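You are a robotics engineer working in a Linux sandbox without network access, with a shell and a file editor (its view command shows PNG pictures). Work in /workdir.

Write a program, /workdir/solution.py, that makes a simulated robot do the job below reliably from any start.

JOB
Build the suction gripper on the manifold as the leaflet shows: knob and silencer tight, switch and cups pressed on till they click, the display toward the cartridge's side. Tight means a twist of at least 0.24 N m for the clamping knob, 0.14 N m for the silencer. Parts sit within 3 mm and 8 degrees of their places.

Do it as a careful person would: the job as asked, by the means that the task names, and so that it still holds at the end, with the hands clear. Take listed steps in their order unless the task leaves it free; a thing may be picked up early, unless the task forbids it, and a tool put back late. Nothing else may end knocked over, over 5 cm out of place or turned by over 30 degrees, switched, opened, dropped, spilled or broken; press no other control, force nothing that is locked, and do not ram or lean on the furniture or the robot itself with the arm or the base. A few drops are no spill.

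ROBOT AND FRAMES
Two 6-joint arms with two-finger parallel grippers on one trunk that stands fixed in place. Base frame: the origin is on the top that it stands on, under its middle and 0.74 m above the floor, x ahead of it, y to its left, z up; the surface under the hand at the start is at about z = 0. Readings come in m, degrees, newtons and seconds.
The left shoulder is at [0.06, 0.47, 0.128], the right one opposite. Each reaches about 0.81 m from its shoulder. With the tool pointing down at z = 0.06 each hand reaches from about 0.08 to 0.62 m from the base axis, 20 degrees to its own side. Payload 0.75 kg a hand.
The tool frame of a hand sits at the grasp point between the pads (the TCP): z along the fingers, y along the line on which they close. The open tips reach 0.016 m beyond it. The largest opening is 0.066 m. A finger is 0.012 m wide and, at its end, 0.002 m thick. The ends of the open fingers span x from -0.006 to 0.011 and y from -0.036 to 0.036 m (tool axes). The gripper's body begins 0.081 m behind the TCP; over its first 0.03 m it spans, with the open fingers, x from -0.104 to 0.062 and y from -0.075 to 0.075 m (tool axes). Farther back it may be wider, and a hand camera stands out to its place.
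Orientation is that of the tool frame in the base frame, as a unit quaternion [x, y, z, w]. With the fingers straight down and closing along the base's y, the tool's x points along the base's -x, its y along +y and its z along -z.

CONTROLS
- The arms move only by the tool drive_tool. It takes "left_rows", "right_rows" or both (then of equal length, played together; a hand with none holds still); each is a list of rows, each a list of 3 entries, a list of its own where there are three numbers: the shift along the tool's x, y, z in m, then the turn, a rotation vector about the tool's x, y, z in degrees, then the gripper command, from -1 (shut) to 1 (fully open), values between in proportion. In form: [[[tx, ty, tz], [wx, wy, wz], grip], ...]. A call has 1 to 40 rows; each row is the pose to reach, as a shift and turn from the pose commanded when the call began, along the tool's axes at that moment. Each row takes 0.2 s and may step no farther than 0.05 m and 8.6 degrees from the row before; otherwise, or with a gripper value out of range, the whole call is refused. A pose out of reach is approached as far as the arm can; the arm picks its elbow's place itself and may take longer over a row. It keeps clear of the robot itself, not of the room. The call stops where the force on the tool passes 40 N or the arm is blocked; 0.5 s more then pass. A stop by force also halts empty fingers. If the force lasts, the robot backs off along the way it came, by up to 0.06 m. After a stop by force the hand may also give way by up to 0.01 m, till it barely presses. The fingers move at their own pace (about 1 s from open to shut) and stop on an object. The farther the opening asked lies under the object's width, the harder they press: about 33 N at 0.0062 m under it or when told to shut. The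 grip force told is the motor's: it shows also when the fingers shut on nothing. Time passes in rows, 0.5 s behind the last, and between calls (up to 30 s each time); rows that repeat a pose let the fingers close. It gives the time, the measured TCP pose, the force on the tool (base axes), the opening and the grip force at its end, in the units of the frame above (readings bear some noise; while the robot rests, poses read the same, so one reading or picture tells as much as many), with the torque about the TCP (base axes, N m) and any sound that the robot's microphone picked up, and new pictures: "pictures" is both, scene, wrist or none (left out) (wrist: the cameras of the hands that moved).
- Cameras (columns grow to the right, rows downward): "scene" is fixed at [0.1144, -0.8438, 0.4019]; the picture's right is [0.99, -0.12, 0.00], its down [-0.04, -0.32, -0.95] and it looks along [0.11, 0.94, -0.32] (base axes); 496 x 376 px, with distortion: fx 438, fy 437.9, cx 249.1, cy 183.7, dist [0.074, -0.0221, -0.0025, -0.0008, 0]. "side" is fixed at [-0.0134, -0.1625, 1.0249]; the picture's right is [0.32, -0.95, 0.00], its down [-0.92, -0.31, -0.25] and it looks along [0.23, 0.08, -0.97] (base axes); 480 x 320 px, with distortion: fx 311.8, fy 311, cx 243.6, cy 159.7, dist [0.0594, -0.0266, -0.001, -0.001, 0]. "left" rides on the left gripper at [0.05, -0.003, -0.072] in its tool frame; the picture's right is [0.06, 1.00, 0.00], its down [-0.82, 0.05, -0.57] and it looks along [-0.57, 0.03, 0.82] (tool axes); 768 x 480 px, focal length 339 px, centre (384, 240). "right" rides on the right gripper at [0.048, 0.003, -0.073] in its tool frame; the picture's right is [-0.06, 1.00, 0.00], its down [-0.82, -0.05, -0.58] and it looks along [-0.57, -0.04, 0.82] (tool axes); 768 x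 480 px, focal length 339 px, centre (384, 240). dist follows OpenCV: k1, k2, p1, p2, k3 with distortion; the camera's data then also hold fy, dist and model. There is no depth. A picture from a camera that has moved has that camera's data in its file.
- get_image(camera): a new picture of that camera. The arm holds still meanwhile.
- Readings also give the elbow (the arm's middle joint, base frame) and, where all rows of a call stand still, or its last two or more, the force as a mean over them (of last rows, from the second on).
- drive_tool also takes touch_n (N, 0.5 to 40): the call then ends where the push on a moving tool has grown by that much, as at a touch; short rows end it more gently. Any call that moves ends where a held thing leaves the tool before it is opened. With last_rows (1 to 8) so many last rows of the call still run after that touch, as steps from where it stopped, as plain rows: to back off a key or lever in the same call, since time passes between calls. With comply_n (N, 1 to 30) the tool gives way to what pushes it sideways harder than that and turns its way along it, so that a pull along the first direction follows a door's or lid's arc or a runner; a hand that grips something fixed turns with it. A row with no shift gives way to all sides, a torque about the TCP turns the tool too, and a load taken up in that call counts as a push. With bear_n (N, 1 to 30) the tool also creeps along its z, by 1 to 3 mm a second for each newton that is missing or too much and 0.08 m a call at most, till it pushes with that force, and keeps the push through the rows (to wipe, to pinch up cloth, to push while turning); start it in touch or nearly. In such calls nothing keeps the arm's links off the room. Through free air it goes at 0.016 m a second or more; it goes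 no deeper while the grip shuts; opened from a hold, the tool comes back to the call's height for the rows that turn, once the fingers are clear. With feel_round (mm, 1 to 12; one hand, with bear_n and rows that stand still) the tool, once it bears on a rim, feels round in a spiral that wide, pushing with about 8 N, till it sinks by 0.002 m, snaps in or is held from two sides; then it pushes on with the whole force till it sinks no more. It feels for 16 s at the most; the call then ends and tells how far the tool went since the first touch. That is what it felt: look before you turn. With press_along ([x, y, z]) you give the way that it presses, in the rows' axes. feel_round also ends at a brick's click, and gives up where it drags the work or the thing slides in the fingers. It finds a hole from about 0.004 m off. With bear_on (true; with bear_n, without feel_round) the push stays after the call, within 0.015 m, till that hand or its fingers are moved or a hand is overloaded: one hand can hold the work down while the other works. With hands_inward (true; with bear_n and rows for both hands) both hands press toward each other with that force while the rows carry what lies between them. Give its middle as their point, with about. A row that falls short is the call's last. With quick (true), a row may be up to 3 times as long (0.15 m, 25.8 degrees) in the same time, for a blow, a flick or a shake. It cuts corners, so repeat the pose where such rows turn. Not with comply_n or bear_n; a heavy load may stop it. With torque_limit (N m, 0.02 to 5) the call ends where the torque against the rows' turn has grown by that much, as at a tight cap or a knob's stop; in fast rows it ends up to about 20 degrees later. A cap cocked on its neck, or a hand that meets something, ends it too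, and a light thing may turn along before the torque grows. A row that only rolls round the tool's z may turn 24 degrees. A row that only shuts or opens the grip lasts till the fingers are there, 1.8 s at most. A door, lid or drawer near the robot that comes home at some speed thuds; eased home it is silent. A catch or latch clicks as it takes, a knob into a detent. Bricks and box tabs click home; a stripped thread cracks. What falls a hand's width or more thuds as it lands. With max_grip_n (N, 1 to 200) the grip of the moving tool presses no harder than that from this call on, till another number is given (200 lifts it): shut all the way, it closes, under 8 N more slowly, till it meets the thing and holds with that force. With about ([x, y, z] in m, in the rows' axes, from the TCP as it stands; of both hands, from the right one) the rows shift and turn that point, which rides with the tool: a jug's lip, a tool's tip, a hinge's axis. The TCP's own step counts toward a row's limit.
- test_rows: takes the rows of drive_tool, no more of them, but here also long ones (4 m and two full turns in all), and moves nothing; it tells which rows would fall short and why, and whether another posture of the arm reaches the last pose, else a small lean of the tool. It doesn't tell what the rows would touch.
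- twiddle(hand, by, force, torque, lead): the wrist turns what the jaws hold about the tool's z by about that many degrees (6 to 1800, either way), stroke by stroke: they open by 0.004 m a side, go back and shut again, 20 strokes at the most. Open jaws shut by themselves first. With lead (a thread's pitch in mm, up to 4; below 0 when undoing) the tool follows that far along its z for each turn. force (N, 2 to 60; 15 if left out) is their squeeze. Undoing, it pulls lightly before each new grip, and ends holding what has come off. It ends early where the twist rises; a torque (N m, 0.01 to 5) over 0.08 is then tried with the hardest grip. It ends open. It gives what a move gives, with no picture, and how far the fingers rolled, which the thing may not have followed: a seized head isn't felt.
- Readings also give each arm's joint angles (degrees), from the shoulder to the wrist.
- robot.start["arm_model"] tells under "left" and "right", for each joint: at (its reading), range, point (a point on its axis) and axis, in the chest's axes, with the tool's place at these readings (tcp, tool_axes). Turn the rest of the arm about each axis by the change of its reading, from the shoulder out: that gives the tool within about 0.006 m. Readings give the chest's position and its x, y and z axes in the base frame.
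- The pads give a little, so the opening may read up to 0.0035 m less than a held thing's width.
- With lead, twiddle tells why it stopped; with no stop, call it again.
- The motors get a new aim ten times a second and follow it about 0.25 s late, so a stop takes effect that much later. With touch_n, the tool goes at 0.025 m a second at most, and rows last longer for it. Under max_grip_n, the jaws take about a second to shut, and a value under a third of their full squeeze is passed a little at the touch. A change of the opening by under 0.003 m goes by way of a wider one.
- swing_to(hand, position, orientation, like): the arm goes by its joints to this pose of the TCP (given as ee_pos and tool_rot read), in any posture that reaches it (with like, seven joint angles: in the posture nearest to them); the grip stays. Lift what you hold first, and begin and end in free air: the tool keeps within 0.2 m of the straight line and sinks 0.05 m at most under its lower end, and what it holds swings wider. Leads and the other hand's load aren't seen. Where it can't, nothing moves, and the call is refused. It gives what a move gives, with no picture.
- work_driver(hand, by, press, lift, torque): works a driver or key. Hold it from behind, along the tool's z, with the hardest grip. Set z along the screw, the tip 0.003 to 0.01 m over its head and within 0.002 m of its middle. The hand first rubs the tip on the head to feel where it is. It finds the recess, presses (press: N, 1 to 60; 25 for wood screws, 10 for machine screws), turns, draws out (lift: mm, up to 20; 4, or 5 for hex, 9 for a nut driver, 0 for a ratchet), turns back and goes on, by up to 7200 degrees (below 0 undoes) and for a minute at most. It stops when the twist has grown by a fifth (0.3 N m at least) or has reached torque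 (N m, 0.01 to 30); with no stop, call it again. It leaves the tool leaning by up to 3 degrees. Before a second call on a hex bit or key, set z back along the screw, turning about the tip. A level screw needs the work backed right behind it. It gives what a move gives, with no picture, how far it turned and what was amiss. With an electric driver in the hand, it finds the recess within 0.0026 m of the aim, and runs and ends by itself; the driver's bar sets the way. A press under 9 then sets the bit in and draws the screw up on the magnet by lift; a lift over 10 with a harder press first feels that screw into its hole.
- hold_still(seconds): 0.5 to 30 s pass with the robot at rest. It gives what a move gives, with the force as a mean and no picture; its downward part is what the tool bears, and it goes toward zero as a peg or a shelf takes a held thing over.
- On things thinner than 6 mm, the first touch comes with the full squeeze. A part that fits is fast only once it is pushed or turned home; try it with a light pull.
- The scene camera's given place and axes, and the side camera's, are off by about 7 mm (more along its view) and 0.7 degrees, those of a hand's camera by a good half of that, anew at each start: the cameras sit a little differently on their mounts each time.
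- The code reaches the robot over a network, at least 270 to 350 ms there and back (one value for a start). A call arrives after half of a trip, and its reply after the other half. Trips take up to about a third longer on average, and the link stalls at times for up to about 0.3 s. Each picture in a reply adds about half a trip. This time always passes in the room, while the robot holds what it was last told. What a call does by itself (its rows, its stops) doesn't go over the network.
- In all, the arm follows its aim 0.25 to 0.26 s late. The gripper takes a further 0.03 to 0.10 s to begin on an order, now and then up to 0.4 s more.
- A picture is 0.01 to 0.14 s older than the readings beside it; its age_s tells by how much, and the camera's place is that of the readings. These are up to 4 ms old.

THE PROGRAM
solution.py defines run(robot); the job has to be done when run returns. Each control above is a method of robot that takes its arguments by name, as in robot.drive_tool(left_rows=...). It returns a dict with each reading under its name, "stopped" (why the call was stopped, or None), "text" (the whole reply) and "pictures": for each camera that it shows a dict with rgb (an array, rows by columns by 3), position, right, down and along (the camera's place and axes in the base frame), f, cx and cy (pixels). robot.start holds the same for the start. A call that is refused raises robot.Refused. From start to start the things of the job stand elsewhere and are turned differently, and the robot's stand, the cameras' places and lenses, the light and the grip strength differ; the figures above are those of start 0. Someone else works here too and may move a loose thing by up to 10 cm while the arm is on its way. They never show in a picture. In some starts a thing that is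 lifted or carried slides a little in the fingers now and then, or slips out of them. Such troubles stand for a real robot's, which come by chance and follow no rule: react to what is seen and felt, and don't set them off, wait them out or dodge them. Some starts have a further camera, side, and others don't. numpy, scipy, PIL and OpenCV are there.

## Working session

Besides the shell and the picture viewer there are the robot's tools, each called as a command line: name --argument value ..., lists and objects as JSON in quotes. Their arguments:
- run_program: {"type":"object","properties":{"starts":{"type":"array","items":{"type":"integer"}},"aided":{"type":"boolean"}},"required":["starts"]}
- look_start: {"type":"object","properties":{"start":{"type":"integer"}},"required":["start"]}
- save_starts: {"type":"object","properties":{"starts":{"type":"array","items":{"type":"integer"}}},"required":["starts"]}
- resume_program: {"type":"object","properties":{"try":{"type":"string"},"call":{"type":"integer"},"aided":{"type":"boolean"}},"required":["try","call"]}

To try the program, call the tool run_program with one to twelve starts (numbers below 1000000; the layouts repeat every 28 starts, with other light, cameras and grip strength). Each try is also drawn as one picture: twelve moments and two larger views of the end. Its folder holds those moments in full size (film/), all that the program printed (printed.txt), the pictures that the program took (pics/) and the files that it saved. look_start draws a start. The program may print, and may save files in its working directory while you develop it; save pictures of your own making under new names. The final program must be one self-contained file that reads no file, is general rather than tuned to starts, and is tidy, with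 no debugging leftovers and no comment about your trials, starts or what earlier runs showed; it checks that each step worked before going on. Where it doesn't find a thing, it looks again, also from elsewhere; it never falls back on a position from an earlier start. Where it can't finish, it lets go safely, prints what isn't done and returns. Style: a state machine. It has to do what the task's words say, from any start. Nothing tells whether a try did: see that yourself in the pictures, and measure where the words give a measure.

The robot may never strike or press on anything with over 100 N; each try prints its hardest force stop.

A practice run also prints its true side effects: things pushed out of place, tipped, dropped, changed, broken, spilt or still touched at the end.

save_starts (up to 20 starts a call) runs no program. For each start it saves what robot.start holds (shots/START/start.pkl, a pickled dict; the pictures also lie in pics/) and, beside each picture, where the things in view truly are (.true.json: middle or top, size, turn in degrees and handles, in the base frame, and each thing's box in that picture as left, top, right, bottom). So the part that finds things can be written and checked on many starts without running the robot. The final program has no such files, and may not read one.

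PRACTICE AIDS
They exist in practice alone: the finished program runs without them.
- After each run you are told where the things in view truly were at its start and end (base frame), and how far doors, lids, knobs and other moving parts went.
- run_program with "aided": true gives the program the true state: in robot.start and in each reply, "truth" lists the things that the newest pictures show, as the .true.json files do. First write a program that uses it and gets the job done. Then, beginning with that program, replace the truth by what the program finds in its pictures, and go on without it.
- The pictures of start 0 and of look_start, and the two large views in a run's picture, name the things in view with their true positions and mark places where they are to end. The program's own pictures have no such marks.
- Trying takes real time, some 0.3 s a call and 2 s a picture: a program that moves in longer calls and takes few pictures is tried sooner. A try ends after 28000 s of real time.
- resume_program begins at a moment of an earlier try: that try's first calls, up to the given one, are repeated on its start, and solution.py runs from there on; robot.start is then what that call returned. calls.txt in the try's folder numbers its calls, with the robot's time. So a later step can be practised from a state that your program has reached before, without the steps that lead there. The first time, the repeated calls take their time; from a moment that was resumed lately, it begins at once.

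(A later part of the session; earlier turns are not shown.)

```bash
cd /workdir && cat src/p3_kin.py src/p4_view.py
```

```text
# ---------------------------------------------------------------- arm kinematics

MIRROR = {"left": -1.0, "right": 1.0}
UPPER_ARM, FOREARM, HAND, KINK = 305.9, 300.0, 199.7, 11.23
OPEN, CLEAR, STEADY_ELBOW = 66.0, 190.0, 33.0
JOINT_LOW = np.array([-170, -95, 24, -100, 12, -165])
JOINT_HIGH = np.array([170, 67, 165, 100, 121, 165])


class Kinematics:
    """An arm's chain, and the calibration that leads from its readings to where it truly is.

    The calibration holds six joint offsets, the give of four joints under gravity, and the
    twist of the camera on its mount.
    """

    EXPECTED = np.r_[np.zeros(6), 0.06, 0.06, 0.5, 0.35, np.zeros(6)]
    SPREAD = np.r_[1, 1, 1, 3, 3, 3, 0.04, 0.08, 0.3, 0.2, 5, 4, 6, 0.35, 0.35, 0.35]

    def __init__(self, side, shoulder):
        self.sign, self.shoulder = MIRROR[side], shoulder
        self.calibration = self.EXPECTED.copy()

    def chain(self, joints):
        """A point on each joint's axis, the axes, and the tool's pose."""
        sign = self.sign
        waist = turn(z=sign * joints[0])
        fore = waist @ turn(y=joints[1] + joints[2])
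        rolled = fore @ turn(z=sign * joints[3])
        tool = rolled @ turn(y=joints[4]) @ turn(z=sign * joints[5])
        elbow = self.shoulder + (waist @ turn(y=joints[1] + KINK))[:3, 2] * UPPER_ARM
        wrist = elbow + fore[:3, 2] * FOREARM
        tool[:3, 3] = wrist + tool[:3, 2] * HAND
        axes = [sign * Z_AXIS, waist[:3, 1], waist[:3, 1], sign * fore[:3, 2], rolled[:3, 1],
                sign * tool[:3, 2]]
        return np.array([self.shoulder] * 2 + [elbow] + [wrist] * 3), np.array(axes), tool

    def forward(self, joints):
        return self.chain(joints)[2]

    def levers(self, joints, point):
        """How far a point of the tool moves for a degree of each joint."""
        points, axes, tool = self.chain(joints)
        return np.radians(np.cross(axes, apply(tool, point) - points))

    def solve(self, poses):
        """Joint angles for one pose or a stack of them; beyond reach the arm is straight."""
        wrist = poses[..., :3, 3] - poses[..., :3, 2] * HAND - self.shoulder
        span = length(wrist)
        cosine = (span ** 2 - UPPER_ARM ** 2 - FOREARM ** 2) / (2 * UPPER_ARM * FOREARM)
        bend = np.arccos(np.clip(cosine, -1, 1))
        upper = np.arccos(wrist[..., 2] / span) - np.arctan2(
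            FOREARM * np.sin(bend), UPPER_ARM + FOREARM * np.cos(bend))
        azimuth, slope = bearing(wrist), (upper + bend)[..., None]
        along = heading(azimuth) * np.sin(slope) + Z_AXIS * np.cos(slope)
        across = heading(azimuth + 90)
        local = np.stack([np.cross(across, along), across, along], -2) @ poses[..., :3, :3]
        return np.stack([
            self.sign * azimuth, np.degrees(upper) - KINK, np.degrees(bend) + KINK,
            self.sign * bearing(local[..., 2]),
            np.degrees(np.arccos(np.clip(local[..., 2, 2], -1, 1))),
            self.sign * np.degrees(np.arctan2(local[..., 2, 1], -local[..., 2, 0]))], -1)

    def gravity(self, joints):
        """The torque of the links' weight about each joint, in N m."""
        points, axes, tool = self.chain(joints)
        shoulder, elbow, wrist = points[1:4]
        links = [(0.79, 0.32 * shoulder + 0.68 * elbow, 2), (0.73, 0.37 * elbow + 0.63 * wrist, 3),
                 (0.72, wrist + tool[:3, 2] * 100 - tool[:3, 0] * 7, 6)]
        torque = np.zeros(6)
        for mass, centre, count in links:
            lever = (centre - points[:count]) * mass * 0.00981
            torque[:count] += lever[:, 0] * axes[:count, 1] - lever[:, 1] * axes[:count, 0]
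        return torque

    def error(self, joints):
        """By how much the true joint angles exceed their readings."""
        return self.calibration[:6] + np.r_[0, self.calibration[6:10], 0] * self.gravity(joints)

    def correction(self, joints):
        """What takes a pose read on the hand to the true one."""
        return self.forward(joints + self.error(joints)) @ inverse(self.forward(joints))

    def readings_for(self, pose):
        joints = self.solve(pose)
        return joints - self.error(joints - self.calibration[:6])

    def margin(self, poses):
        """How far the joint nearest to its limit is from it; below zero, out of reach."""
        joints = self.solve(poses) - self.calibration[:6] * (1, 1, 0, 1, 1, 1)
        wrist = poses[..., :2, 3] - poses[..., :2, 2] * HAND - self.shoulder[:2]
        return np.minimum(np.minimum(joints - JOINT_LOW, JOINT_HIGH - joints).min(-1),
                          (length(wrist) - 130) / 4)

    def within_reach(self, pose):
        """The pose, its tool leaned outward about the TCP as little as a steady arm needs."""
        axis = -heading(bearing(pose[:3, 3] - self.shoulder) + 90)
        leans = Rotation.from_rotvec(np.arange(0, 70, 0.25)[:, None] * axis, degrees=True)
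        poses = np.tile(pose, (len(leans), 1, 1))
        poses[:, :3, :3] = leans.as_matrix() @ pose[:3, :3]
        joints = self.solve(poses)
        return poses[np.argmax((joints[:, 2] >= STEADY_ELBOW)
                               & (joints[:, 4] - self.calibration[4] <= JOINT_HIGH[4]))]

    def sweep(self, start, end, arc):
        """Poses from start to end, straight or (arc 1) round the shoulder, the roll in range."""
        ends = np.array([start, end])
        offsets = ends[:, :3, 3] - self.shoulder
        azimuths, radii = bearing(offsets), length(offsets[:, :2])
        rolls = self.solve(ends)[:, 5]
        directions = np.array([turn(z=-a)[:3, :3] @ e[:3, 2] for a, e in zip(azimuths, ends)])
        count = int(max(length(offsets[1] - offsets[0]) / 20, abs(rolls[1] - rolls[0]) / 10,
                        angle_between(*directions) / 5)) + 1
        poses = []
        for share in np.arange(1, count) / count:
            mix = np.array([1 - share, share])
            offset = mix @ offsets
            offset[:2] += arc * (heading(mix @ azimuths)[:2] * (mix @ radii) - offset[:2])
            pose = (shift(*(self.shoulder + offset)) @ turn(z=bearing(offset))
                    @ turn(*rotation_between(-Z_AXIS, mix @ directions)) @ turn(y=180))
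            pose = self.within_reach(pose)
            poses.append(pose @ turn(z=self.sign * (mix @ rolls - self.solve(pose)[5])))
        return poses + [end]
# ---------------------------------------------------------------- pictures


def disc(radius):
    return cv2.getStructuringElement(cv2.MORPH_ELLIPSE, (2 * round(radius) + 1,) * 2)


def peaks(scores, least, spacing):
    """The cells of the local maxima, the highest first."""
    cells = np.argwhere((scores >= cv2.dilate(scores, disc(spacing))) & (scores > least))
    return cells[np.argsort(-scores[tuple(cells.T)])]


def fill_hull(image, pixels, value):
    hull = cv2.convexHull(np.ascontiguousarray(np.clip(pixels, -9999, 9999) * 8, np.int32))
    return cv2.fillConvexPoly(image, hull, value, shift=3)


class View:
    """A picture from a hand's camera, placed by that arm's calibration."""

    def __init__(self, arm, picture):
        self.arm, self.rgb = arm, np.ascontiguousarray(picture["rgb"])
        self.joints, self.opening, self.time = arm.joints.copy(), arm.opening, arm.time
        self.focal = picture["f"]
        self.centre = np.array([picture["cx"], picture["cy"]]) - 0.5
        axes = np.array([picture[key] for key in ("right", "down", "along")]).T
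        self.read_camera = shift(*np.array(picture["position"]) * 1000)
        self.read_camera[:3, :3] = Rotation.from_matrix(axes).as_matrix()
        if arm.mount is None:
            arm.mount = inverse(arm.read_pose) @ self.read_camera
        self.smooth = cv2.GaussianBlur(self.rgb, (0, 0), 0.6)
        self.place()

    def place(self):
        """Works out the camera's and the fingers' poses from the present calibration."""
        kinematics = self.arm.kinematics
        nominal = kinematics.correction(self.joints) @ self.read_camera
        self.camera = nominal @ from_twist(kinematics.calibration[10:])
        self.eye = self.camera[:3, 3]
        self.tool = nominal @ inverse(self.arm.mount)
        self.fingers = [(shape, self.tool @ shift(y=sign * self.opening / 2))
                        for sign, shape in FINGERS.items()]
        self.clear = self.outline(self.fingers, 5) == 0

    def colours(self):
        """Each pixel's colour class, judged by how it differs from the table's wood."""
        ratio = (cv2.GaussianBlur(self.smooth, (0, 0), 0.6) + np.float32(12)) / (self.arm.wood + 12)
        red, green, blue = cv2.split(np.log(ratio))
        cool, yellow = blue - red, 1.25 * green - blue > 0.16
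        wood = (cool - 0.22 * green < 0.12) & (green > -1.3) & ~yellow & self.clear
        sums = cv2.resize(np.dstack([green * wood, wood]), (48, 30), interpolation=cv2.INTER_AREA)
        sums = cv2.GaussianBlur(sums, (0, 0), 3)
        light = green - cv2.resize(sums[..., 0] / (sums[..., 1] + 0.002), green.shape[::-1])
        rules = [(~self.clear, HIDDEN),
                 ((green > red + 0.2) & (green > blue) & (light > -1.8), GREEN), (wood, WOOD),
                 (light < -1.2, DARK), (cool + 0.3 * green > 0.52, BLUE), (yellow, YELLOW),
                 (cool - 0.5 * light < 0.36, WHITE),
                 ((light < -0.55) & (light + 2.8 * cool < 0.65), DARK)]
        return np.select(*zip(*rules), GREY).astype(np.uint8)

    def outline(self, things, border=0):
        """A mask of the pixels that some shapes at their poses cover."""
        mask = np.zeros(self.rgb.shape[:2], np.uint8)
        for shape, pose in things:
            for piece in shape.pieces:
                fill_hull(mask, self.project(apply(pose, piece.corners)), 1)
        return cv2.dilate(mask, np.ones((2 * border + 1,) * 2, np.uint8))

    def project(self, points):
        local = (points - self.eye) @ self.camera[:3, :3]
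        return local[..., :2] / np.maximum(local[..., 2:], 4.0) * self.focal + self.centre

    def on_level(self, pixels, height):
        """Where the rays through pixels meet a level plane."""
        flat = (np.asarray(pixels, float) - self.centre) / self.focal
        rays = flat @ self.camera[:3, :2].T + self.camera[:3, 2]
        return self.eye + rays * (height - self.eye[2]) / np.minimum(rays[..., 2:], -0.02)

    def in_frame(self, pixels, border=3):
        size = np.array(self.rgb.shape[1::-1])
        return np.all((pixels >= border) & (pixels < size - 1 - border), -1)

    def sees(self, points, others=(), margin=1.0):
        """Which points are in the picture and hidden neither by a finger nor by other things."""
        seen = self.in_frame(self.project(points))
        for shape, pose in [*self.fingers, *others]:
            back = inverse(pose)
            seen &= ~shape.hides(apply(back, self.eye), apply(back, points), margin)
        return seen

    def sample(self, image, points, interpolation=cv2.INTER_LINEAR, outside=0):
        pixels = self.project(points).astype(np.float32)
        return cv2.remap(image, pixels, None, interpolation, borderValue=outside)

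    def find_edges(self, edges, reach):
        """For each model edge the nearest strong step across it: pixel, normal and weight."""
        pixels = self.project(edges[:, :3])
        along = unit(self.project(edges[:, :3] + 0.1 * edges[:, 3:6]) - pixels)
        normals = np.c_[-along[:, 1], along[:, 0]]
        offsets = np.arange(-reach - 1, reach + 1.01, 0.5)
        line = pixels[:, None] + normals[:, None] * offsets[:, None]
        profile = np.mean([cv2.remap(self.smooth, (line + along[:, None] * side).astype(np.float32),
                                     None, cv2.INTER_LINEAR, borderMode=cv2.BORDER_REPLICATE)
                           for side in (-1.5, -0.5, 0.5, 1.5)], 0)
        step = profile[:, 2:] - profile[:, :-2]
        size = np.where(edges[:, 6:] * step.sum(2) < 0, 0, length(step))
        before, here, after = size[:, :-2], size[:, 1:-1], size[:, 2:]
        nearness = np.exp(-0.5 * (offsets[2:-2] / reach) ** 2)
        score = np.where((here >= after) & (here > before), np.sqrt(here) * nearness, 0)
        best = np.arange(len(edges)), score.argmax(1)
        curve = np.minimum(before[best] - 2 * here[best] + after[best], -1e-6)
        found = offsets[2:-2][best[1]] + np.clip((before[best] - after[best]) / curve / 4, -1, 1)
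        weights = np.clip((here[best] - 2.5) / 8, 0, 1) * (score[best] > 0)
        return pixels + normals * found[:, None], normals, weights


class Chart:
    """A view's colours, cast from the camera onto a square of a plane, in cells."""

    def __init__(self, view, plane, cell, points, border, others):
        self.plane, self.cell, self.eye = plane, cell, view.eye
        self.back = inverse(plane)
        self.half = int(min(abs(self.cast(points)).max(), 150) + 5 / cell)
        size = self.half + border
        rows, columns = np.mgrid[-size:size + 1, -size:size + 1] * cell
        ground = apply(plane, np.dstack([columns, rows, 0 * rows]))
        self.colours = view.sample(view.colours, ground, cv2.INTER_NEAREST, HIDDEN)
        covered = np.zeros((WOOD, *rows.shape), np.uint8)
        for shape, pose in others:
            for piece in shape.pieces:
                fill_hull(covered[piece.colour], self.cast(apply(pose, piece.corners)) + size, 1)
        for mask, agreement in zip(covered, Match.AGREEMENT):
            self.colours[cv2.dilate(mask, disc(2.5 / cell)) * agreement[self.colours] > 0] = HIDDEN

    def cast(self, points):
        eye, points = apply(self.back, self.eye), apply(self.back, points)
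        stretch = eye[2] / np.maximum(eye[2] - points[:, 2:], 10)
        return (eye + (points - eye) * stretch)[:, :2] / self.cell

    def draw(self, shape, pose):
        """The colours that a shape at a pose would show."""
        drawing = np.full((2 * self.half + 1,) * 2, HIDDEN, np.uint8)
        eye = apply(inverse(pose), self.eye)
        for piece in sorted(shape.pieces, key=lambda piece: -length(piece.middle - eye)):
            fill_hull(drawing, self.cast(apply(pose, piece.corners)) + self.half, piece.colour)
        return drawing


class Match:
    """Finds which of some poses, slid along a plane, best fits the colours in some views.

    Merit nears 1 for a shape that shows all over in its colours, which end at its outline.
    """

    # Rows: the colour of a piece. Columns: the colour class that is seen there.
    AGREEMENT = np.float32([[10, -5, -7, -5, 0, -9, -10, -1], [-5, 10, -7, -5, -2, -4, -10, -1],
                            [-5, -5, 10, -5, -3, 3, -8, -1], [-5, -5, -3, 10, -5, -9, -6, -1],
                            [-5, -5, -5, -5, 10, 4, -10, -1], [-5, -5, 8, 0, 4, 4, -2, -1]]) / 10

    def __init__(self, views, shape, poses, reach, others=(), normal=Z_AXIS):
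        plane = shift(*apply(poses[0], shape.middle)) @ turn(*rotation_between(Z_AXIS, normal))
        cell = max(shape.radius / 45, length(views[0].eye - plane[:3, 3]) / 300, reach / 14)
        border, slop = int(reach / cell), disc(2 / cell)
        points = np.concatenate([apply(pose, shape.corners) for pose in poses])
        charts = [Chart(view, plane, cell, points, border, others) for view in views]
        scores = np.array([self.scores(chart, shape, poses) for chart in charts])
        total = 0.3 * scores[0] + sum(np.array([cv2.dilate(s, slop) for s in row]) for row in scores)
        index, row, column = np.unravel_index(total.argmax(), total.shape)
        self.pose = shift(*plane[:3, :2] @ (column - border, row - border) * cell) @ poses[index]
        near = np.zeros(total.shape[1:], np.uint8)
        near[row, column] = 1
        worth, area = sum(
            self.rate(chart, shape, poses[index], np.where(cv2.dilate(near, slop), score, -np.inf))
            for chart, score in zip(charts, scores[:, index]))
        self.merit = worth / area

    def scores(self, chart, shape, poses):
        agreement = np.ascontiguousarray(self.AGREEMENT[shape.colours].T[chart.colours])
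        drawings = [chart.draw(shape, pose)[..., None] == shape.colours for pose in poses]
        return [cv2.matchTemplate(agreement, np.float32(one), cv2.TM_CCORR) for one in drawings]

    def rate(self, chart, shape, pose, scores):
        """The best score less the colour that spills over the outline, and the area seen."""
        inside = np.uint8(chart.draw(shape, pose) != HIDDEN)
        row, column = np.unravel_index(scores.argmax(), scores.shape)
        colours = chart.colours[row:row + len(inside), column:column + len(inside)]
        outer, inner = (cv2.dilate(inside, disc(width / chart.cell)) for width in (5, 2))
        area = np.sum(inside * np.where(colours == HIDDEN, 0.15, 1))
        spill = self.AGREEMENT[shape.colours[0], colours[outer > inner]] > 0
        return np.array([scores.max() - max(spill.sum(), 0.8 * area * spill.mean()), area])


class Fit:
    """Fits a shape's pose to the edges in some views.

    The pose may vary along and about the axes of a frame; spread tells by about how much.
    Quality is the share of the visible model edges that were found where they belong.
    """

    NOISE = 0.8

    def __init__(self, views, shape, pose, frame, spread, others=(), reaches=(6, 4, 3, 2.5)):
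        self.pose, self.quality, self.count = pose, 0.0, 0
        self.twist, self.information = np.zeros(6), np.zeros((6, 6))
        self.frame, self.rest = frame, inverse(frame) @ pose
        self.stiffness = np.diag(1 / np.square(spread))
        for reach in reaches:
            matches = [self.match(view, shape, others, reach) for view in views]
            matches = [match for match in matches if match]
            self.count = sum(len(match[1]) for match in matches)
            if self.count < 8:
                self.quality = 0.0
                break
            for _ in range(3):
                self.improve(matches, max(0.7, reach / 3))

    def match(self, view, shape, others, reach):
        local = shape.edges_from(apply(inverse(self.pose), view.eye))
        edges = moved_edges(self.pose, local)
        seen = view.sees(edges[:, :3], others)
        return seen.any() and (view, local[seen, :3], *view.find_edges(edges[seen], reach))

    def improve(self, matches, tolerance):
        rows, misses, weights = [], [], []
        pivot, axes = apply(self.frame, self.twist[:3]), self.frame[:3, :3]
        for view, local, found, normals, weight in matches:
            points = apply(self.pose, local)
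            pixels = view.project(points)
            depth = (points - view.eye) @ view.camera[:3, 2:3]
            slope = np.c_[normals * view.focal, -np.sum(normals * (pixels - view.centre), 1)]
            slope = slope @ view.camera[:3, :3].T / depth
            rows.append(np.c_[slope @ axes, np.radians(np.cross(points - pivot, slope) @ axes)])
            misses.append(np.sum((pixels - found) * normals, 1))
            weights.append(weight)
        rows, misses, weights = map(np.concatenate, (rows, misses, weights))
        self.quality = float(np.mean(weights * (np.abs(misses) < 1)))
        weights = weights / (1 + (misses / tolerance) ** 2) ** 2 / self.NOISE ** 2
        self.information = rows.T @ (rows * weights[:, None])
        self.twist -= np.linalg.solve(self.information + self.stiffness,
                                      rows.T @ (weights * misses) + self.stiffness @ self.twist)
        self.pose = self.frame @ from_twist(self.twist) @ self.rest

    def whitening(self, floor):
        """The matrix that scales a miss of the pose by how well the pictures fix it."""
        covariance = inverse(self.information + 1e-4 * np.eye(6)) + np.diag(np.square(floor))
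        return np.linalg.cholesky(inverse(covariance)).T


def fit_fingers(view):
    """Fits the outline of both fingers, which tells where the camera sits on the hand."""
    lines = [((8, 0.1, 16.2), (-1.6, 0, 16), 1.2), ((-1.6, 0, 16), (-18, 4.5, -29.8), 2.5),
             ((14.95, 16.75, -18.3), (8, 1.85, 16.2), 2.0)]
    edges = []
    for sign, (*ends, step) in itertools.product((1, -1), lines):
        ends = (np.array(ends) + Y_AXIS * view.opening / 2) * (1, sign, 1)
        edges.append(line_edges(*ends[::sign], step, sense=1))
    view.fingers = []
    fit = Fit([view], Shape([box((0, 1), (0, 1), (90, 91))], edges), view.tool, view.tool,
              (4, 4, 4, 0.4, 0.4, 0.4), reaches=(30, 30, 20, 10, 5, 3, 2))
    view.place()
    return fit


def spot_manifold(view):
    """Looks for two black ports with the bright boss between them; gives a Fit or None."""
    cell = 2.0
    ground = (60, -400, TOP) + np.dstack([*np.mgrid[:290, :400] * cell, np.zeros((290, 400))])
    grey = np.log(view.sample(view.smooth, ground).mean(2, np.float32) + 25)
    clear = view.sample(view.clear.astype(np.uint8), ground, cv2.INTER_NEAREST)
    grey = cv2.GaussianBlur(grey, (0, 0), 1.2)
    holes = cv2.morphologyEx(grey, cv2.MORPH_BLACKHAT, disc(5)) * clear
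    brightest = cv2.dilate(cv2.blur(grey, (3, 3)), disc(4))
    plain = np.array(list(itertools.product((-58, -38, -24, 24, 38, 58), (-20, 20)))) / (2 * PORT)
    guesses = []
    for a, b in itertools.combinations(peaks(cv2.blur(holes, (3, 3)), 0.12, 4)[:200], 2):
        span, middle = b - a, (a + b) // 2
        scale = 2 * PORT / cell / np.hypot(*span)
        if 0.8 < scale < 1.25:
            cells = (middle + plain @ [span, (-span[1], span[0])]).astype(int)
            face = grey[tuple(np.clip(cells, 0, np.array(grey.shape) - 1).T)]
            level = np.median(face)
            contrast = min(level - max(grey[tuple(a)], grey[tuple(b)]),
                           brightest[tuple(middle)] - level)
            top = view.eye + (ground[tuple(middle)] - view.eye) * scale
            guesses.append((contrast / (np.median(np.abs(face - level)) + 0.05),
                            shift(*top - Z_AXIS * TOP) @ turn(z=wrap(bearing(span) - 90, 180))))
    fits = [fit_manifold(view, pose, reaches=(8, 8, 6, 4, 3, 2.5))
            for _, pose in sorted(guesses, key=lambda guess: -guess[0])[:4]]
    fits = [fit for fit in fits if fit.quality > 0.62 and fit.count > 130 and fit.pose[2, 2] > 0.97]
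    return max(fits, key=lambda fit: fit.quality, default=None)


def fit_manifold(view, pose, others=(), reaches=(10, 6, 4, 3, 2.5)):
    return Fit([view], MANIFOLD, pose, pose @ shift(z=TOP), (20, 20, 20, 5, 5, 5), others, reaches)


class Calibration:
    """Finds the manifold's place and both arms' calibrations from all sightings together."""

    def __init__(self, arms):
        self.arms, self.place = arms, None
        self.sightings, self.mounts = [], {}

    @property
    def manifold(self):
        return shift(*self.place[:2]) @ turn(z=self.place[2])

    def add_fingers(self, view, fit):
        seen = inverse(view.camera) @ fit.pose
        self.mounts[view.arm] = seen, fit.whitening((0.2, 0.1, 0.2, 0.1, 0.1, 0.1))

    def add_manifold(self, view, fit):
        if self.place is None:
            self.place = np.r_[fit.pose[:2, 3], bearing(fit.pose[:3, 0])]
        seen = inverse(view.camera) @ fit.pose @ shift(z=TOP)
        whitening = fit.whitening((0.3, 0.3, 0.3, 0.1, 0.1, 0.1))
        self.sightings.append((view.arm, view.joints, view.read_camera, seen, whitening))

    def columns(self, arm):
        first = 3 + 16 * self.arms.index(arm)
        return slice(first, first + 16)

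    def equations(self):
        """Yields, for each sighting, its scaled miss and how that changes with the unknowns."""
        def effect(frame, points, axes):
            moves = np.radians(np.cross(axes, frame[:3, 3] - points))
            return np.c_[moves @ frame[:3, :3], axes @ frame[:3, :3]].T

        def mount_effect(frame, camera):
            slides = np.r_[frame[:3, :3].T @ camera[:3, :3], np.zeros((3, 3))]
            return np.c_[slides, effect(frame, camera[:3, 3], camera[:3, :3].T)]

        for arm, (seen, whitening) in self.mounts.items():
            camera = arm.mount @ from_twist(arm.kinematics.calibration[10:])
            rows = np.zeros((6, 35))
            rows[:, self.columns(arm)][:, 10:] = mount_effect(np.eye(4), camera)
            yield whitening @ to_twist(camera @ seen), whitening @ rows
        for arm, joints, read_camera, seen, whitening in self.sightings:
            kinematics, top = arm.kinematics, self.manifold @ shift(z=TOP)
            camera = (kinematics.correction(joints) @ read_camera
                      @ from_twist(kinematics.calibration[10:]))
            by_joint = effect(top, *kinematics.chain(joints + kinematics.error(joints))[:2])
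            rows = np.zeros((6, 35))
            rows[:2, :2], rows[5, 2] = -top[:2, :2].T, -1
            rows[:, self.columns(arm)] = np.c_[
                by_joint, (by_joint * kinematics.gravity(joints))[:, 1:5],
                mount_effect(top, camera)]
            yield whitening @ to_twist(inverse(top) @ camera @ seen), whitening @ rows

    def solve(self):
        stiffness = np.r_[[1e-6] * 3, np.tile(Kinematics.SPREAD ** -2.0, 2)]
        for tolerance in (1000, 30, 8, 4, 4):
            offsets = [arm.kinematics.calibration - Kinematics.EXPECTED for arm in self.arms]
            normal, slope = np.diag(stiffness), stiffness * np.concatenate([np.zeros(3), *offsets])
            for miss, rows in self.equations():
                weight = 1 / (1 + (length(miss) / tolerance) ** 2)
                normal += weight * rows.T @ rows
                slope += weight * rows.T @ miss
            step = np.linalg.solve(normal, -slope)
            if self.place is not None:
                self.place += step[:3]
            for arm in self.arms:
                arm.kinematics.calibration += step[self.columns(arm)]
```

```bash
cd /workdir && cat src/p5_arm.py src/p6_scene.py
```

```text
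# ---------------------------------------------------------------- arm motion


class Setback(Exception):
    """A step did not work out."""


class Arm:
    """Drives one arm. The true pose comes from the readings; commands allow for soft joints.

    A joint sags under its load and sticks within a band of friction. For each joint, pull
    tells where in that band its command lies, from -1 to 1.
    """

    SOFTNESS = np.array([0.14, 0.155, 0.12, 0.6, 0.55, 0.6])
    STEERING = ([4], [0], [2], [0, 4], [2, 4], [0, 2], [0, 2, 4], [1], [0, 1], [1, 4], [0, 1, 4],
                [0, 1, 2])

    def __init__(self, robot, side):
        self.robot, self.side = robot, side
        shoulder = np.add(robot.start["arm_model"][side]["point"][1], robot.start["chest position"])
        self.kinematics = Kinematics(side, np.round(shoulder * 1000))
        self.mount, self.wood, self.heard = None, None, ""
        self.read(robot.start)
        self.gap = self.opening
        self.guess_command()

    def read(self, reply):
        side = self.side
        self.time = reply["time"]
        self.heard += reply["text"]
        self.read_pose = shift(*np.array(reply[side + "_ee_pos"]) * 1000)
        self.read_pose[:3, :3] = Rotation.from_quat(reply[side + "_tool_rot"]).as_matrix()
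        self.opening = reply[side + "_opening"] * 1000
        self.force = np.array(reply[side + "_wrist_force"])  #dbg
        self.twist = -np.dot(reply[side + "_wrist_torque"], self.read_pose[:3, 2])
        joints = np.delete(reply[side + "_joint angles"], 2)
        rows = self.kinematics.levers(joints, np.zeros(3))
        miss = self.read_pose[:3, 3] - self.kinematics.forward(joints)[:3, 3]
        self.joints = joints + np.linalg.solve(rows @ rows.T + 10 * np.eye(6), rows @ miss)
        self.pose = self.kinematics.correction(self.joints) @ self.read_pose

    def friction(self, joints):
        """Each joint's sag, and half the width of its band of friction."""
        load = self.kinematics.gravity(joints)
        return self.SOFTNESS * load, np.array([0.15, 0.15, 0.1, 0.17, 0.24, 0.2]) + 0.092 * abs(load)

    def drive(self, commands, **options):
        """Sends commands, given as joint angles, as the rows of one call."""
        rows, back = [], inverse(self.kinematics.forward(self.command))
        for command in commands:
            twist = to_twist(back @ self.kinematics.forward(command))
            rows.append([(twist[:3] / 1000).tolist(), twist[3:].tolist(),
                         float(np.clip(2 * self.gap / OPEN - 1, -1, 1))])
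        reply = self.robot.drive_tool(**{self.side + "_rows": rows}, **options)
        self.read(reply)
        for command in commands:
            band = self.friction(command)[1]
            self.pull = np.clip(self.pull + wrap(command - self.command) / band, -1, 1)
            self.command = command
        note('drive', side=self.side, command=self.command, known=self.command_known, pose=self.pose, joints=self.joints, pull=self.pull)  #dbg
        if reply["stopped"] or "out of reach" in reply["text"]:
            self.guess_command()
            raise Setback(f"the {self.side} arm stopped short")
        return reply

    def guess_command(self):
        """After the robot has changed its aim by itself, takes it to be where the tool is."""
        self.command = self.kinematics.solve(self.read_pose) - self.friction(self.joints)[0]
        self.pull, self.command_known = np.zeros(6), False

    def set_command(self):
        """In free air, gives the arm an absolute aim, from which later rows count."""
        command = self.commands_for([self.kinematics.within_reach(self.pose)])[0]
        pose = self.kinematics.forward(command)
        self.read(self.robot.swing_to(
            hand=self.side, position=(pose[:3, 3] / 1000).tolist(),
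            orientation=Rotation.from_matrix(pose[:3, :3]).as_quat().tolist(),
            like=np.insert(self.joints, 2, 0).tolist()))
        self.command, self.command_known = command, True

    def commands_for(self, poses):
        """The commands that make the tool truly pass through the given poses."""
        last, pull, commands = self.joints, self.pull, []
        for pose in poses:
            joints = self.kinematics.readings_for(pose)
            sag, band = self.friction(joints)
            pull = np.clip(pull + (joints - last) / 0.08, -1, 1)
            commands.append(joints - sag + pull * band)
            last = joints
        return commands

    def follow(self, poses, pace=40.0):
        """Moves the tool through true poses, by at most pace mm a row, easing in and out."""
        keys = [self.kinematics.forward(key) for key in [self.command, *self.commands_for(poses)]]
        steps = [to_twist(inverse(a) @ b) for a, b in zip(keys, keys[1:])]
        spans = [max(length(step[:3]) / pace, length(step[3:]) / 8, 1e-6) for step in steps]
        marks = np.r_[0, np.cumsum(spans)]
        speeds = np.r_[0.5, np.ones(int(marks[-1])), 0.4, 0.1]
        rows = []
        for mark in np.cumsum(speeds) / speeds.sum() * marks[-1]:
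            index = min(np.searchsorted(marks, mark) - 1, len(steps) - 1)
            share = (mark - marks[index]) / spans[index]
            rows.append(self.kinematics.solve(keys[index] @ from_twist(steps[index] * share)))
        for first in range(0, len(rows), 21):
            self.drive(rows[first:first + 21])

    def line(self, start, end):
        """Poses along a straight line, with the tool set as at its end wherever the arm can."""
        count = int(length(end[:3, 3] - start) / 15) + 1
        offsets = np.linspace(start - end[:3, 3], 0, count + 1)[1:]
        return [self.kinematics.within_reach(shift(*offset) @ end) for offset in offsets]

    def glide(self, pose, pace=15.0):
        self.follow(self.line(self.pose[:3, 3], pose), pace)

    def travel(self, pose):
        """Goes up, across at a height that clears everything, and down to the pose."""
        def raised(low):
            return shift(z=max(0, CLEAR - low[2, 3])) @ low

        way = self.line(self.pose[:3, 3], raised(self.pose))
        if not self.command_known:
            self.follow(way, 25)
            self.set_command()
            way = [self.kinematics.within_reach(self.pose)]
        way += self.kinematics.sweep(way[-1], self.kinematics.within_reach(raised(pose)), 1)
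        self.follow(way + self.line(way[-1][:3, 3], pose))

    def step_for(self, move, point):
        """The change of the waist's, shoulder's and wrist's commands that moves a tool point."""
        chosen, step = [0, 1, 4], np.zeros(6)
        levers = self.kinematics.levers(self.joints, point)
        step[chosen] = np.linalg.solve(levers[chosen].T, move)
        slack = (np.sign(step) - self.pull) * self.friction(self.joints)[1]
        return np.where(abs(step) * length(levers) > 0.7, step + slack, 0)

    def steer(self, point, target, tolerance, tries=10):
        """Brings a point of the tool to a target, within a tolerance along each base axis.

        It moves the fewest and smoothest joints that will do, and notes by how much each one's
        command has to lead for it to move either way. That lead is capped, so a hand that has
        met something does not go on to press hard.
        """
        sag, band = self.friction(self.joints)
        most = 1.7 * band + 0.25
        leads = self.command - self.joints + (np.array([[-1], [1]]) - self.pull) * band * 0.62
        for attempt in range(tries):
            miss = target - apply(self.pose, point)
            scale = np.multiply(tolerance, 1 + 0.12 * attempt)
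            say('  steer', miss, self.pull[:5])  #dbg
            if length(miss / scale) < 1:
                break
            levers = self.kinematics.levers(self.joints, point) / scale
            for chosen in self.STEERING:
                step = np.linalg.lstsq(levers[chosen].T, miss / scale)[0]
                if length(miss / scale - step @ levers[chosen]) < 0.65 and abs(step).max() < 1.3:
                    break
            before, command, ways = self.joints, self.command.copy(), np.sign(step)
            used = (step > 0).astype(int), chosen
            command[chosen] = before[chosen] + leads[used] + step * min(0.85, 8 / length(miss))
            self.ramp(command - self.command, 1)
            stuck = (self.joints - before)[chosen] * ways < 0.04
            self.pull[chosen] = np.where(stuck, self.pull[chosen], ways)
            leads[used] = (self.command - self.joints)[chosen] + stuck * ways * band[chosen] * 0.12
            leads = np.clip(leads, -sag - most, -sag + most)
        return target - apply(self.pose, point)

    def relax(self, force=np.zeros(3)):
        """Aims the joints at the middle of their friction, so a shaken hand stays in its place."""
        command = self.joints - self.friction(self.joints)[0] + self.strain_for(force, np.zeros(3))
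        self.ramp(command - self.command, 2)
        self.pull = np.zeros(6)

    def strain_for(self, force, point):
        """The change of the commands that makes a point of the tool push with a force."""
        torque = np.degrees(self.kinematics.levers(self.joints, point) @ force) / 1000
        return torque * (self.SOFTNESS + np.r_[0, self.kinematics.calibration[6:10], 0])

    def ramp(self, change, rows):
        self.drive([self.command + change * share for share in np.linspace(0, 1, rows + 1)[1:]])

    @property
    def rolled(self):
        return self.kinematics.sign * self.command[5]

    def roll(self, angle, step, **options):
        """Rolls the wrist clockwise by an angle; tells whether the call was stopped."""
        rows = [[[0, 0, 0], [0, 0, float(part)], float(2 * self.gap / OPEN - 1)]
                for part in np.linspace(0, angle, int(abs(angle) / step) + 2)[1:]]
        reply = self.robot.drive_tool(**{self.side + "_rows": rows}, **options)
        self.read(reply)
        self.command = np.r_[self.command[:5], self.command[5] + self.kinematics.sign * angle]
        if reply["stopped"]:
            self.guess_command()
        say('  roll', angle, self.kinematics.sign * self.joints[5], self.pose[:3, 3], 'T', self.twist, 'F', self.force, self.opening)  #dbg
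        return bool(reply["stopped"])

    def grip(self, gap, **options):
        self.gap = gap
        self.drive([self.command] * 2, **options)

    def look(self):
        return View(self, self.drive([self.command], pictures="wrist")["pictures"][self.side])
# ---------------------------------------------------------------- what stands where

CELL = 2.0
TABLE = (-160, -650, 0) + np.dstack([*np.mgrid[:450, :650] * CELL, np.zeros((450, 650))])


def table_cells(points):
    cells = ((points[..., :2] - TABLE[0, 0, :2]) / CELL + 0.5).astype(np.int32)
    return np.clip(cells, 0, np.array(TABLE.shape[:2], np.int32) - 1)


def table_colour(views):
    ground = TABLE[130:330:4, 100:550:4]
    pixels = [view.sample(view.smooth, ground)[view.sample(np.uint8(view.clear), ground) > 0]
              for view in views]
    return np.float32(np.median(np.concatenate(pixels), 0))


class Thing:
    """A part; seat is the number of the seat that it is mounted on, or None while it is loose."""

    def __init__(self, kind, pose):
        self.kind, self.pose, self.seat = kind, pose, None
        self.side_known = kind is not SWITCH

    @property
    def middle(self):
        return apply(self.pose, self.kind.shape.middle)


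class Scene:
    """What is known about the table."""

    def __init__(self, arms):
        self.calibration, self.things = Calibration(arms), []
        self.leaflet, self.clutter = np.zeros((2, *TABLE.shape[:2]))
        self.fixtures = [(Shape([cone(0, 110, 52, 52, DARK), cone(0, 400, 30, 30)]), np.eye(4))]
        self.in_reach = np.zeros(TABLE.shape[:2], bool)
        for arm in arms:
            foot = shift(*arm.kinematics.shoulder[:2])
            base = [cone(0, 14, 108, 108, DARK), cone(0, 200, 70, 70, DARK),
                    box((-220, 0), (-108, 108), (0, 14), DARK)]
            self.fixtures.append((Shape(base), foot))
            self.in_reach |= (length(TABLE - foot[:3, 3]) < 700) & (abs(TABLE[..., 1]) < 590)

    @property
    def manifold(self):
        return self.calibration.manifold

    def seat(self, kind, number):
        return self.manifold @ kind.seats[number]

    def mounted(self, kind, number):
        return next((t for t in self.things if t.kind is kind and t.seat == number), None)

    def loose(self, kind=None):
        return [t for t in self.things if t.seat is None and kind in (None, t.kind)]

    def open_seats(self):
        return [(kind, number) for kind in KINDS for number in range(len(kind.seats))
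                if not self.mounted(kind, number)]

    def missing(self):
        """The kinds of which fewer parts are known than the build needs."""
        return [kind for kind in KINDS
                if sum(thing.kind is kind for thing in self.things) < len(kind.seats)]

    def solids(self, *without):
        things = [(t.kind.shape, t.pose) for t in self.things if t not in without]
        return things + self.fixtures + ([] if MANIFOLD in without else [(MANIFOLD, self.manifold)])

    def reserved(self):
        """The space that the rest of the build will take up, the cartridge's way in too."""
        solids = [(kind.shape, self.seat(kind, number)) for kind, number in self.open_seats()]
        if not self.mounted(CARTRIDGE, 0):
            solids.append((Shape([box((-150, -32), (-32, 32), (0, 50))]), self.manifold))
        return solids

    def shares(self, views, level, colours):
        """For each cell at a level, the share of the views that show one of the colours there."""
        ground = TABLE + Z_AXIS * level
        votes, total = np.zeros((2, *TABLE.shape[:2]), np.float32)
        for view in views:
            known = view.outline(self.solids(), 3)
            colours_seen = np.maximum(view.colours, known * HIDDEN)
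            seen = view.sample(colours_seen, ground, cv2.INTER_NEAREST, HIDDEN)
            weight = (seen != HIDDEN) * (300 / length(ground - view.eye)) ** 4
            votes += weight * np.isin(seen, colours)
            total += weight
        return votes / (total + 0.05)

    def map_borders(self, views):
        """Maps the table's edge behind the robot, and the leaflet behind the manifold."""
        covered = np.uint8(self.shares(views, 0, range(WOOD)) > 0.6)
        floor, leaflet = (cv2.morphologyEx(covered * side, cv2.MORPH_OPEN, np.ones((21, 51)))
                          for side in (TABLE[..., 0] < 0, TABLE[..., 0] > self.manifold[0, 3] + 60))
        self.in_reach &= cv2.dilate(floor, disc(5)) == 0
        self.leaflet = np.minimum(np.cumsum(np.maximum.accumulate(leaflet), 0) * CELL * 1.9, 270)
        if leaflet.any():
            hull = TABLE[tuple(cv2.convexHull(np.argwhere(leaflet).astype(np.int32))[:, 0].T)]
            self.fixtures.append((Shape([Piece(np.r_[hull, hull + Z_AXIS], WHITE)]), np.eye(4)))

    def map_clutter(self, views):
        """Maps the holders, and whatever else is low and no known part."""
        covered = self.shares(views, 14, range(WOOD)) > 0.6
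        self.clutter = cv2.morphologyEx(np.uint8(covered), cv2.MORPH_OPEN, disc(4)) * 17.0

    def search(self, views):
        """Looks in some views for the parts that are missing."""
        self.search_seat(views)
        for colour in sorted({kind.shape.colours[0] for kind in self.missing()}):
            kinds = [kind for kind in self.missing() if kind.shape.colours[0] == colour]
            size = min(kind.shape.radius for kind in kinds) / CELL
            shares = self.shares(views, 18 if colour == WHITE else 10, [colour])
            shares = np.subtract(*[cv2.GaussianBlur(shares, (0, 0), s) for s in (size / 4, size)])
            finds = []
            for cell in peaks(shares * self.in_reach * (self.leaflet < 10), 0.04, 9)[:10]:
                spot = TABLE[tuple(cell)]
                if len(near := self.nearest_views(views, spot + Z_AXIS * 15)) > 1:
                    finds += [(self.examine(kind, spot, near), kind, near) for kind in kinds]
            for match, kind, near in sorted(finds, key=lambda find: -find[0].merit):
                match.merit > 0.2 and say('  find', kind.name, match.merit, apply(match.pose, kind.shape.middle))  #dbg
                if kind in self.missing() and self.sight(Thing(kind, match.pose), near, 4):
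                    self.things.append(self.best_rest(kind, match.pose, near))

    def search_seat(self, views):
        """Looks whether a missing part has stayed on the seat that it was meant for."""
        kind, number = self.open_seats()[0]
        if kind in self.missing():
            seat = self.seat(kind, number)
            near = self.nearest_views(views, apply(seat, kind.pinch + Z_AXIS * 10))
            fits = [self.fit(Thing(kind, seat @ shift(z=height)), near)
                    for height in range(1, kind.depth + 1, 3)]
            fit = max(fits, key=lambda fit: fit.quality)
            if fit.quality > 0.52 and fit.count > 50:
                self.things.append(Thing(kind, fit.pose))

    def nearest_views(self, views, point):
        solids = self.solids()
        near = sorted([view for view in views if length(view.eye - point) < 600],
                      key=lambda view: length(view.eye - point))
        points = point + np.r_[heading(np.arange(4) * 90) * 12, [Z_AXIS * 12]]
        return list(itertools.islice((v for v in near if v.sees(points, solids).sum() > 2), 4))

    def examine(self, kind, spot, views):
        """The best Match for a part that rests in any way near a spot, maybe on a low thing."""
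        match = Match(views[:3], kind.shape, shift(*spot) @ kind.lies, 24, self.solids())
        poses = [shift(z=lift) @ match.pose for lift in (0, 7, 15)]
        return Match(views, kind.shape, poses, 10, self.solids())

    def best_rest(self, kind, pose, views):
        """Weighs the ways in which a found part may rest, on the table or on a low thing."""
        spot, rated = shift(*apply(pose, kind.shape.middle)[:2]), []
        for number, rest in enumerate(kind.rests[:4]):
            lies = kind.lies[length(kind.lies[:, 2] - rest[2]) < 0.01]
            match = Match(views[:3], kind.shape, spot @ lies, 12, self.solids())
            for lift in (0, 7, 15):
                thing = Thing(kind, shift(z=lift) @ match.pose)
                rated.append((self.sight(thing, views, 8) - lift / 80 - 0.08 * (number > 0), thing))
                if rated[-1][0] > 1.55:
                    return thing
        thing = Thing(kind, pose)
        rated.append((self.sight(thing, views, 4) - 0.25, thing))
        return max(rated, key=lambda rating: rating[0])[1]

    def fit(self, thing, views):
        return Fit(views, thing.kind.shape, thing.pose, shift(*thing.middle),
                   (2, 2, 2, 0.3, 0.3, 1), self.solids(thing))

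    def sight(self, thing, views, reach):
        """Corrects a loose thing's pose by some views; tells how well they show it, if at all."""
        shape, others = thing.kind.shape, self.solids(thing)
        upright = abs(thing.pose[2, 2]) > 0.97
        yaws = [0] if upright and thing.kind.is_round else [0, -6, 6]
        poses = [turned_about(thing.pose, thing.middle, Z_AXIS * yaw) for yaw in yaws]
        match = Match(views, shape, poses, reach, others)
        plain = match.merit > (0.45 if shape.colours[0] in (WHITE, DARK) else 0.25)
        pose = match.pose if plain else thing.pose
        tilt = 0.3 if upright and thing.kind is not CROSS else 3
        fit = Fit(views, shape, pose, shift(*apply(pose, shape.middle)),
                  (3, 3, 1.5, tilt, tilt, max(yaws) + 0.1), others, (6, 4, 3, 2))
        len(views) == 1 and say('sight', thing.kind.name, match.merit, fit.quality, fit.count, apply(match.pose, shape.middle) - thing.middle, fit.twist)  #dbg
        len(views) == 1 and note('view', tag='sight', things=[(thing.kind.name, fit.pose)])  #dbg
        if fit.quality < (0.25 if plain else 0.55 if thing in self.things and fit.count > 40 else 2):
            return 0
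        thing.pose = fit.pose
        return max(match.merit, 0) + fit.quality

    def find_display(self, switch, views):
        """Turns the switch's pose so that the display lies on the face that shows green."""
        ys, zs = np.meshgrid(np.arange(-7, 8), [28, 30, 32, 34, 14, 16, 18, 20])
        evidence = np.array([0.0, -0.3, 0.0, -0.3])
        for quarter, view in itertools.product(range(4), views):
            pose = switch.pose @ turn(z=90 * quarter)
            patch = apply(pose, np.dstack([0 * ys - 13.8 + quarter % 2 * 2, ys, zs]))
            facing = unit(patch[0, 7] - view.eye) @ pose[:3, 0]
            if facing > 0.15 and view.sees(patch.reshape(-1, 3), self.solids(switch)).all():
                green = np.log(view.sample(view.smooth, patch) + 12.0) @ (-1, 2, -1)
                contrast = (green[:4].mean() - green[4:].mean()) / 0.09 - 1
                evidence[quarter] += facing * np.clip(contrast, -1, 2)
        switch.pose = switch.pose @ turn(z=90 * evidence.argmax())
        switch.side_known = evidence.max() > np.sort(evidence)[-2] + 0.28
        say('display', evidence)  #dbg

    def seat_shows(self, thing, view):
        """Whether a view shows a mounted part where it belongs; None if it cannot tell."""
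        fit = self.fit(thing, [view])
        say('in seat', thing.kind.name, fit.quality, fit.count, fit.twist)  #dbg
        note('view', tag='check', things=[(thing.kind.name, fit.pose)])  #dbg
        return None if fit.count < 25 else bool(fit.quality > 0.48 and length(fit.twist[:3]) < 4.5)
```

```bash
cd /workdir && cat src/p7_plan.py
```

```text
# ---------------------------------------------------------------- planning


class Terrain:
    """A map of how high things stand on the table, which rates the room round a hand."""

    MARGINS = ((1, 40.0), (3, 3.0), (6, 0.7))

    def __init__(self, scene, solids):
        self.heights = np.float32(np.maximum(scene.clutter, scene.leaflet))
        self.heights[self.heights == 0] = -50
        for shape, pose in solids:
            for piece in shape.pieces:
                corners = apply(pose, piece.corners)
                inside = np.zeros(self.heights.shape, np.uint8)
                inside = fill_hull(inside, table_cells(corners)[:, ::-1], 1) > 0
                self.heights[inside] = np.maximum(self.heights[inside], corners[:, 2].max())
        self.grown = [cv2.dilate(self.heights, disc(cells)) + cells - 1 for cells, _ in self.MARGINS]

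    def crowding(self, poses, points):
        """For each tool pose, a cost for how near the given points of the hand come to things."""
        points = np.einsum("nij,mj->nmi", poses[:, :3, :3], points) + poses[:, None, :3, 3]
        cells, heights = table_cells(points), points[..., 2]
        return sum(price * np.any(heights < grown[cells[..., 0], cells[..., 1]], 1)
                   for grown, (_, price) in zip(self.grown, self.MARGINS))

    def room(self):
        """For each cell the distance to the nearest thing."""
        free = (self.heights < 0).astype(np.uint8)
        return cv2.distanceTransform(free, cv2.DIST_L2, 5) * CELL


def hand_points(gap):
    """Points on the fingers, and on the body and camera of a hand."""
    fingers = [(x, sign * (gap / 2 + y), z) for sign in (1, -1)
               for z, low, high, thick in np.linspace((16, -1.6, 8, 2), (-50, -27, 23, 30), 12)
               for x in np.linspace(low, high, 4) for y in (thick / 5, thick)]
    body = itertools.product(np.linspace(-104, 62, 11), np.linspace(-75, 75, 9), (-81, -111))
    camera = itertools.product((40, 55, 70), (-24, -8, 8, 24), (-60, -85))
    wrist = [heading(angle) * 55 - Z_AXIS * z for angle in range(0, 360, 45) for z in (150, 200)]
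    return np.array(fingers), np.array([*body, *camera, *wrist])


class Stance:
    """A pose of a part, with the cost of holding it there for each arm and grasp."""

    PLAY = 14.0

    def __init__(self, kind, pose, arms, terrain, mounting=False):
        self.kind, self.pose = kind, pose
        tools = (pose @ kind.spins)[None] @ kind.grasps[:, None]
        fingers, body = hand_points(kind.widths.max() + self.PLAY)
        lowest = [(tools[..., 2, :3] @ points.T).min(-1) + tools[..., 2, 3]
                  for points in (fingers, body)]
        allowed = (lowest[0] > 1) & (lowest[1] > 10) & (tools[..., 2, 2] < -0.5)
        if mounting:
            allowed &= np.isfinite(kind.mount_costs)[:, None]
        else:
            allowed &= abs(tools[..., 2, 1]) < 0.3
        tools, points = tools[allowed], np.r_[fingers, body]
        leeway = shift(*pose[:2, 2] * (kind.depth + 10 if mounting else 0), 8)
        strains = np.array([self.strain(arm, tools, leeway @ tools, mounting) for arm in arms])
        reached = np.isfinite(strains).any(0)
        if reached.any():
            strains[:, reached] += terrain.crowding(tools[reached], points)
        costs = np.full((len(arms), *allowed.shape), np.inf)
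        costs[:, allowed] = strains + (1 + tools[:, 2, 2]) * 2 + abs(tools[:, 2, 1]) * 3
        self.spin = costs.argmin(2)
        self.costs = costs.min(2) + kind.grasp_costs + (kind.mount_costs if mounting else 0)

    def strain(self, arm, tools, lifted, mounting):
        """How awkward the tool poses are for the arm, which is shaky when it is stretched out."""
        kinematics, joints = arm.kinematics, arm.kinematics.solve(tools)
        margins = np.minimum(kinematics.margin(tools), kinematics.margin(lifted))
        care = 1.5 if not mounting else 10 if self.kind.torque else 5
        return (np.where(margins > 0, np.maximum(0, 10 - margins) / 10, np.inf)
                + care * (np.maximum(0, 42 - joints[:, 2]) / 18) ** 2
                + (joints[:, 5] / (100 if mounting else 200)) ** 2)

    def part_pose(self, arm, grasp):
        return self.pose @ self.kind.spins[self.spin[arm, grasp]]


class Move:
    """One pick and place: an arm takes a thing by a grasp to a goal, a seat or a free spot."""

    def __init__(self, thing, arms, start, end, seat=None):
        costs = start.costs + end.costs
        arm, grasp = np.unravel_index(costs.argmin(), costs.shape)
        self.thing, self.arm, self.seat, self.cost = thing, arms[arm], seat, costs.min()
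        self.kind, self.width = thing.kind, thing.kind.widths[grasp]
        self.origin, self.goal = start.part_pose(arm, grasp), end.part_pose(arm, grasp)
        self.spin = inverse(thing.pose) @ self.origin
        self.held = inverse(thing.kind.grasps[grasp])
        self.holding, self.tries, self.strokes = False, 0, 0
        self.info = thing.kind.pitches[grasp], grasp, start.costs[arm, grasp], end.costs[arm, grasp]  #dbg

    @property
    def grasp_pose(self):
        return self.thing.pose @ self.spin @ inverse(self.held)

    @property
    def pinch(self):
        return apply(self.held, self.kind.pinch)

    @property
    def foot(self):
        return self.held[:3, 3]

    @property
    def way(self):
        return Z_AXIS if self.seat is None else self.goal[:3, 2]

    @property
    def depth(self):
        return 0 if self.seat is None else self.kind.depth

    @property
    def is_begun(self):
        """Whether the part was left on its seat, so that it only has to be brought home."""
        miss = to_twist(inverse(self.goal) @ self.origin)
        return (self.seat is not None and length(miss[:2]) < 3.5 and miss[2] < self.depth + 1
                and length(miss[3:5 if self.kind.is_round else 6]) < 10)

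    def tool_at(self, height):
        """The tool's pose that holds the part so far short of its goal."""
        return shift(*self.way * height) @ self.goal @ inverse(self.held)


class Planner:
    """Finds the next move that brings a part toward its seat, by way of the table if need be."""

    DETOUR = 7.0

    def __init__(self, arms, scene):
        self.arms, self.scene = arms, scene

    def stance(self, thing, pose, solids, mounting=False):
        return Stance(thing.kind, pose, self.arms, Terrain(self.scene, solids), mounting)

    def next_move(self, thing, seat, may_mount=True):
        solids = self.scene.solids(thing)
        start = self.stance(thing, thing.pose, solids)
        end = self.stance(thing, self.scene.seat(thing.kind, seat), solids, True)
        best = Move(thing, self.arms, start, end, seat)
        if not may_mount or best.cost > self.DETOUR + start.costs.min() + end.costs.min():
            detour = self.detour(thing, start, end)
            best = best if may_mount and best.cost < detour.cost else detour
        if not np.isfinite(best.cost):
            raise Setback(f"no hand can bring the {thing.kind.name} to its place")
        return best

    def detour(self, thing, start, end):
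        """The first move on the cheapest way over stops on free spots of the table."""
        kind = thing.kind
        terrain = Terrain(self.scene, self.scene.solids(thing) + self.scene.reserved())
        stops = [Stance(kind, shift(*spot) @ turn(z=yaw) @ rest, self.arms, terrain)
                 for spot in self.free_spots(kind, terrain)
                 for rest in kind.rests if rest is kind.rests[0] or rest[2, 2] > thing.pose[2, 2] - 0.5
                 for yaw in ([0] if kind.is_round and abs(rest[2, 2]) > 0.9 else range(0, 360, 60))]
        if not stops:
            raise Setback(f"there is no free spot for the {kind.name}")
        costs = np.array([stop.costs.ravel() for stop in stops])
        links = np.array([(costs + row).min(1) for row in costs]) + self.DETOUR
        ahead = (costs + end.costs.ravel()).min(1)
        for _ in range(2):
            ahead = np.minimum(ahead, (links + ahead).min(1))
        totals = (costs + start.costs.ravel()).min(1) + self.DETOUR + ahead
        move = Move(thing, self.arms, start, stops[totals.argmin()])
        move.cost = totals.min()
        return move

    def free_spots(self, kind, terrain, count=5):
        room = terrain.room() - kind.shape.radius
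        x, y = TABLE[..., 0], TABLE[..., 1]
        merit = np.minimum(room, 35) - abs(y) / 25 - abs(x - 220) / 25 + 100
        merit[(room < 8) | (x < 110) | (x > 420) | (abs(y) > 380)] = 0
        spots = []
        while len(spots) < count and merit.max() > 0:
            spots.append(TABLE[np.unravel_index(merit.argmax(), merit.shape)])
            merit[length(TABLE - spots[-1]) < 90] = 0
        return spots

    def in_the_way(self, thing):
        """Whether a loose part blocks the build, or could hardly be picked beside it."""
        solids, reserved = self.scene.solids(thing), self.scene.reserved()
        cells = table_cells(apply(thing.pose, thing.kind.shape.corners))
        if (Terrain(self.scene, reserved).grown[-1][cells[:, 0], cells[:, 1]] > 40).any():
            return length(thing.middle - self.scene.manifold[:3, 3]) < 180
        return (length(thing.middle - self.scene.manifold[:3, 3]) < 220
                and self.stance(thing, thing.pose, solids + reserved).costs.min()
                > self.stance(thing, thing.pose, solids).costs.min() + 2.5)
```

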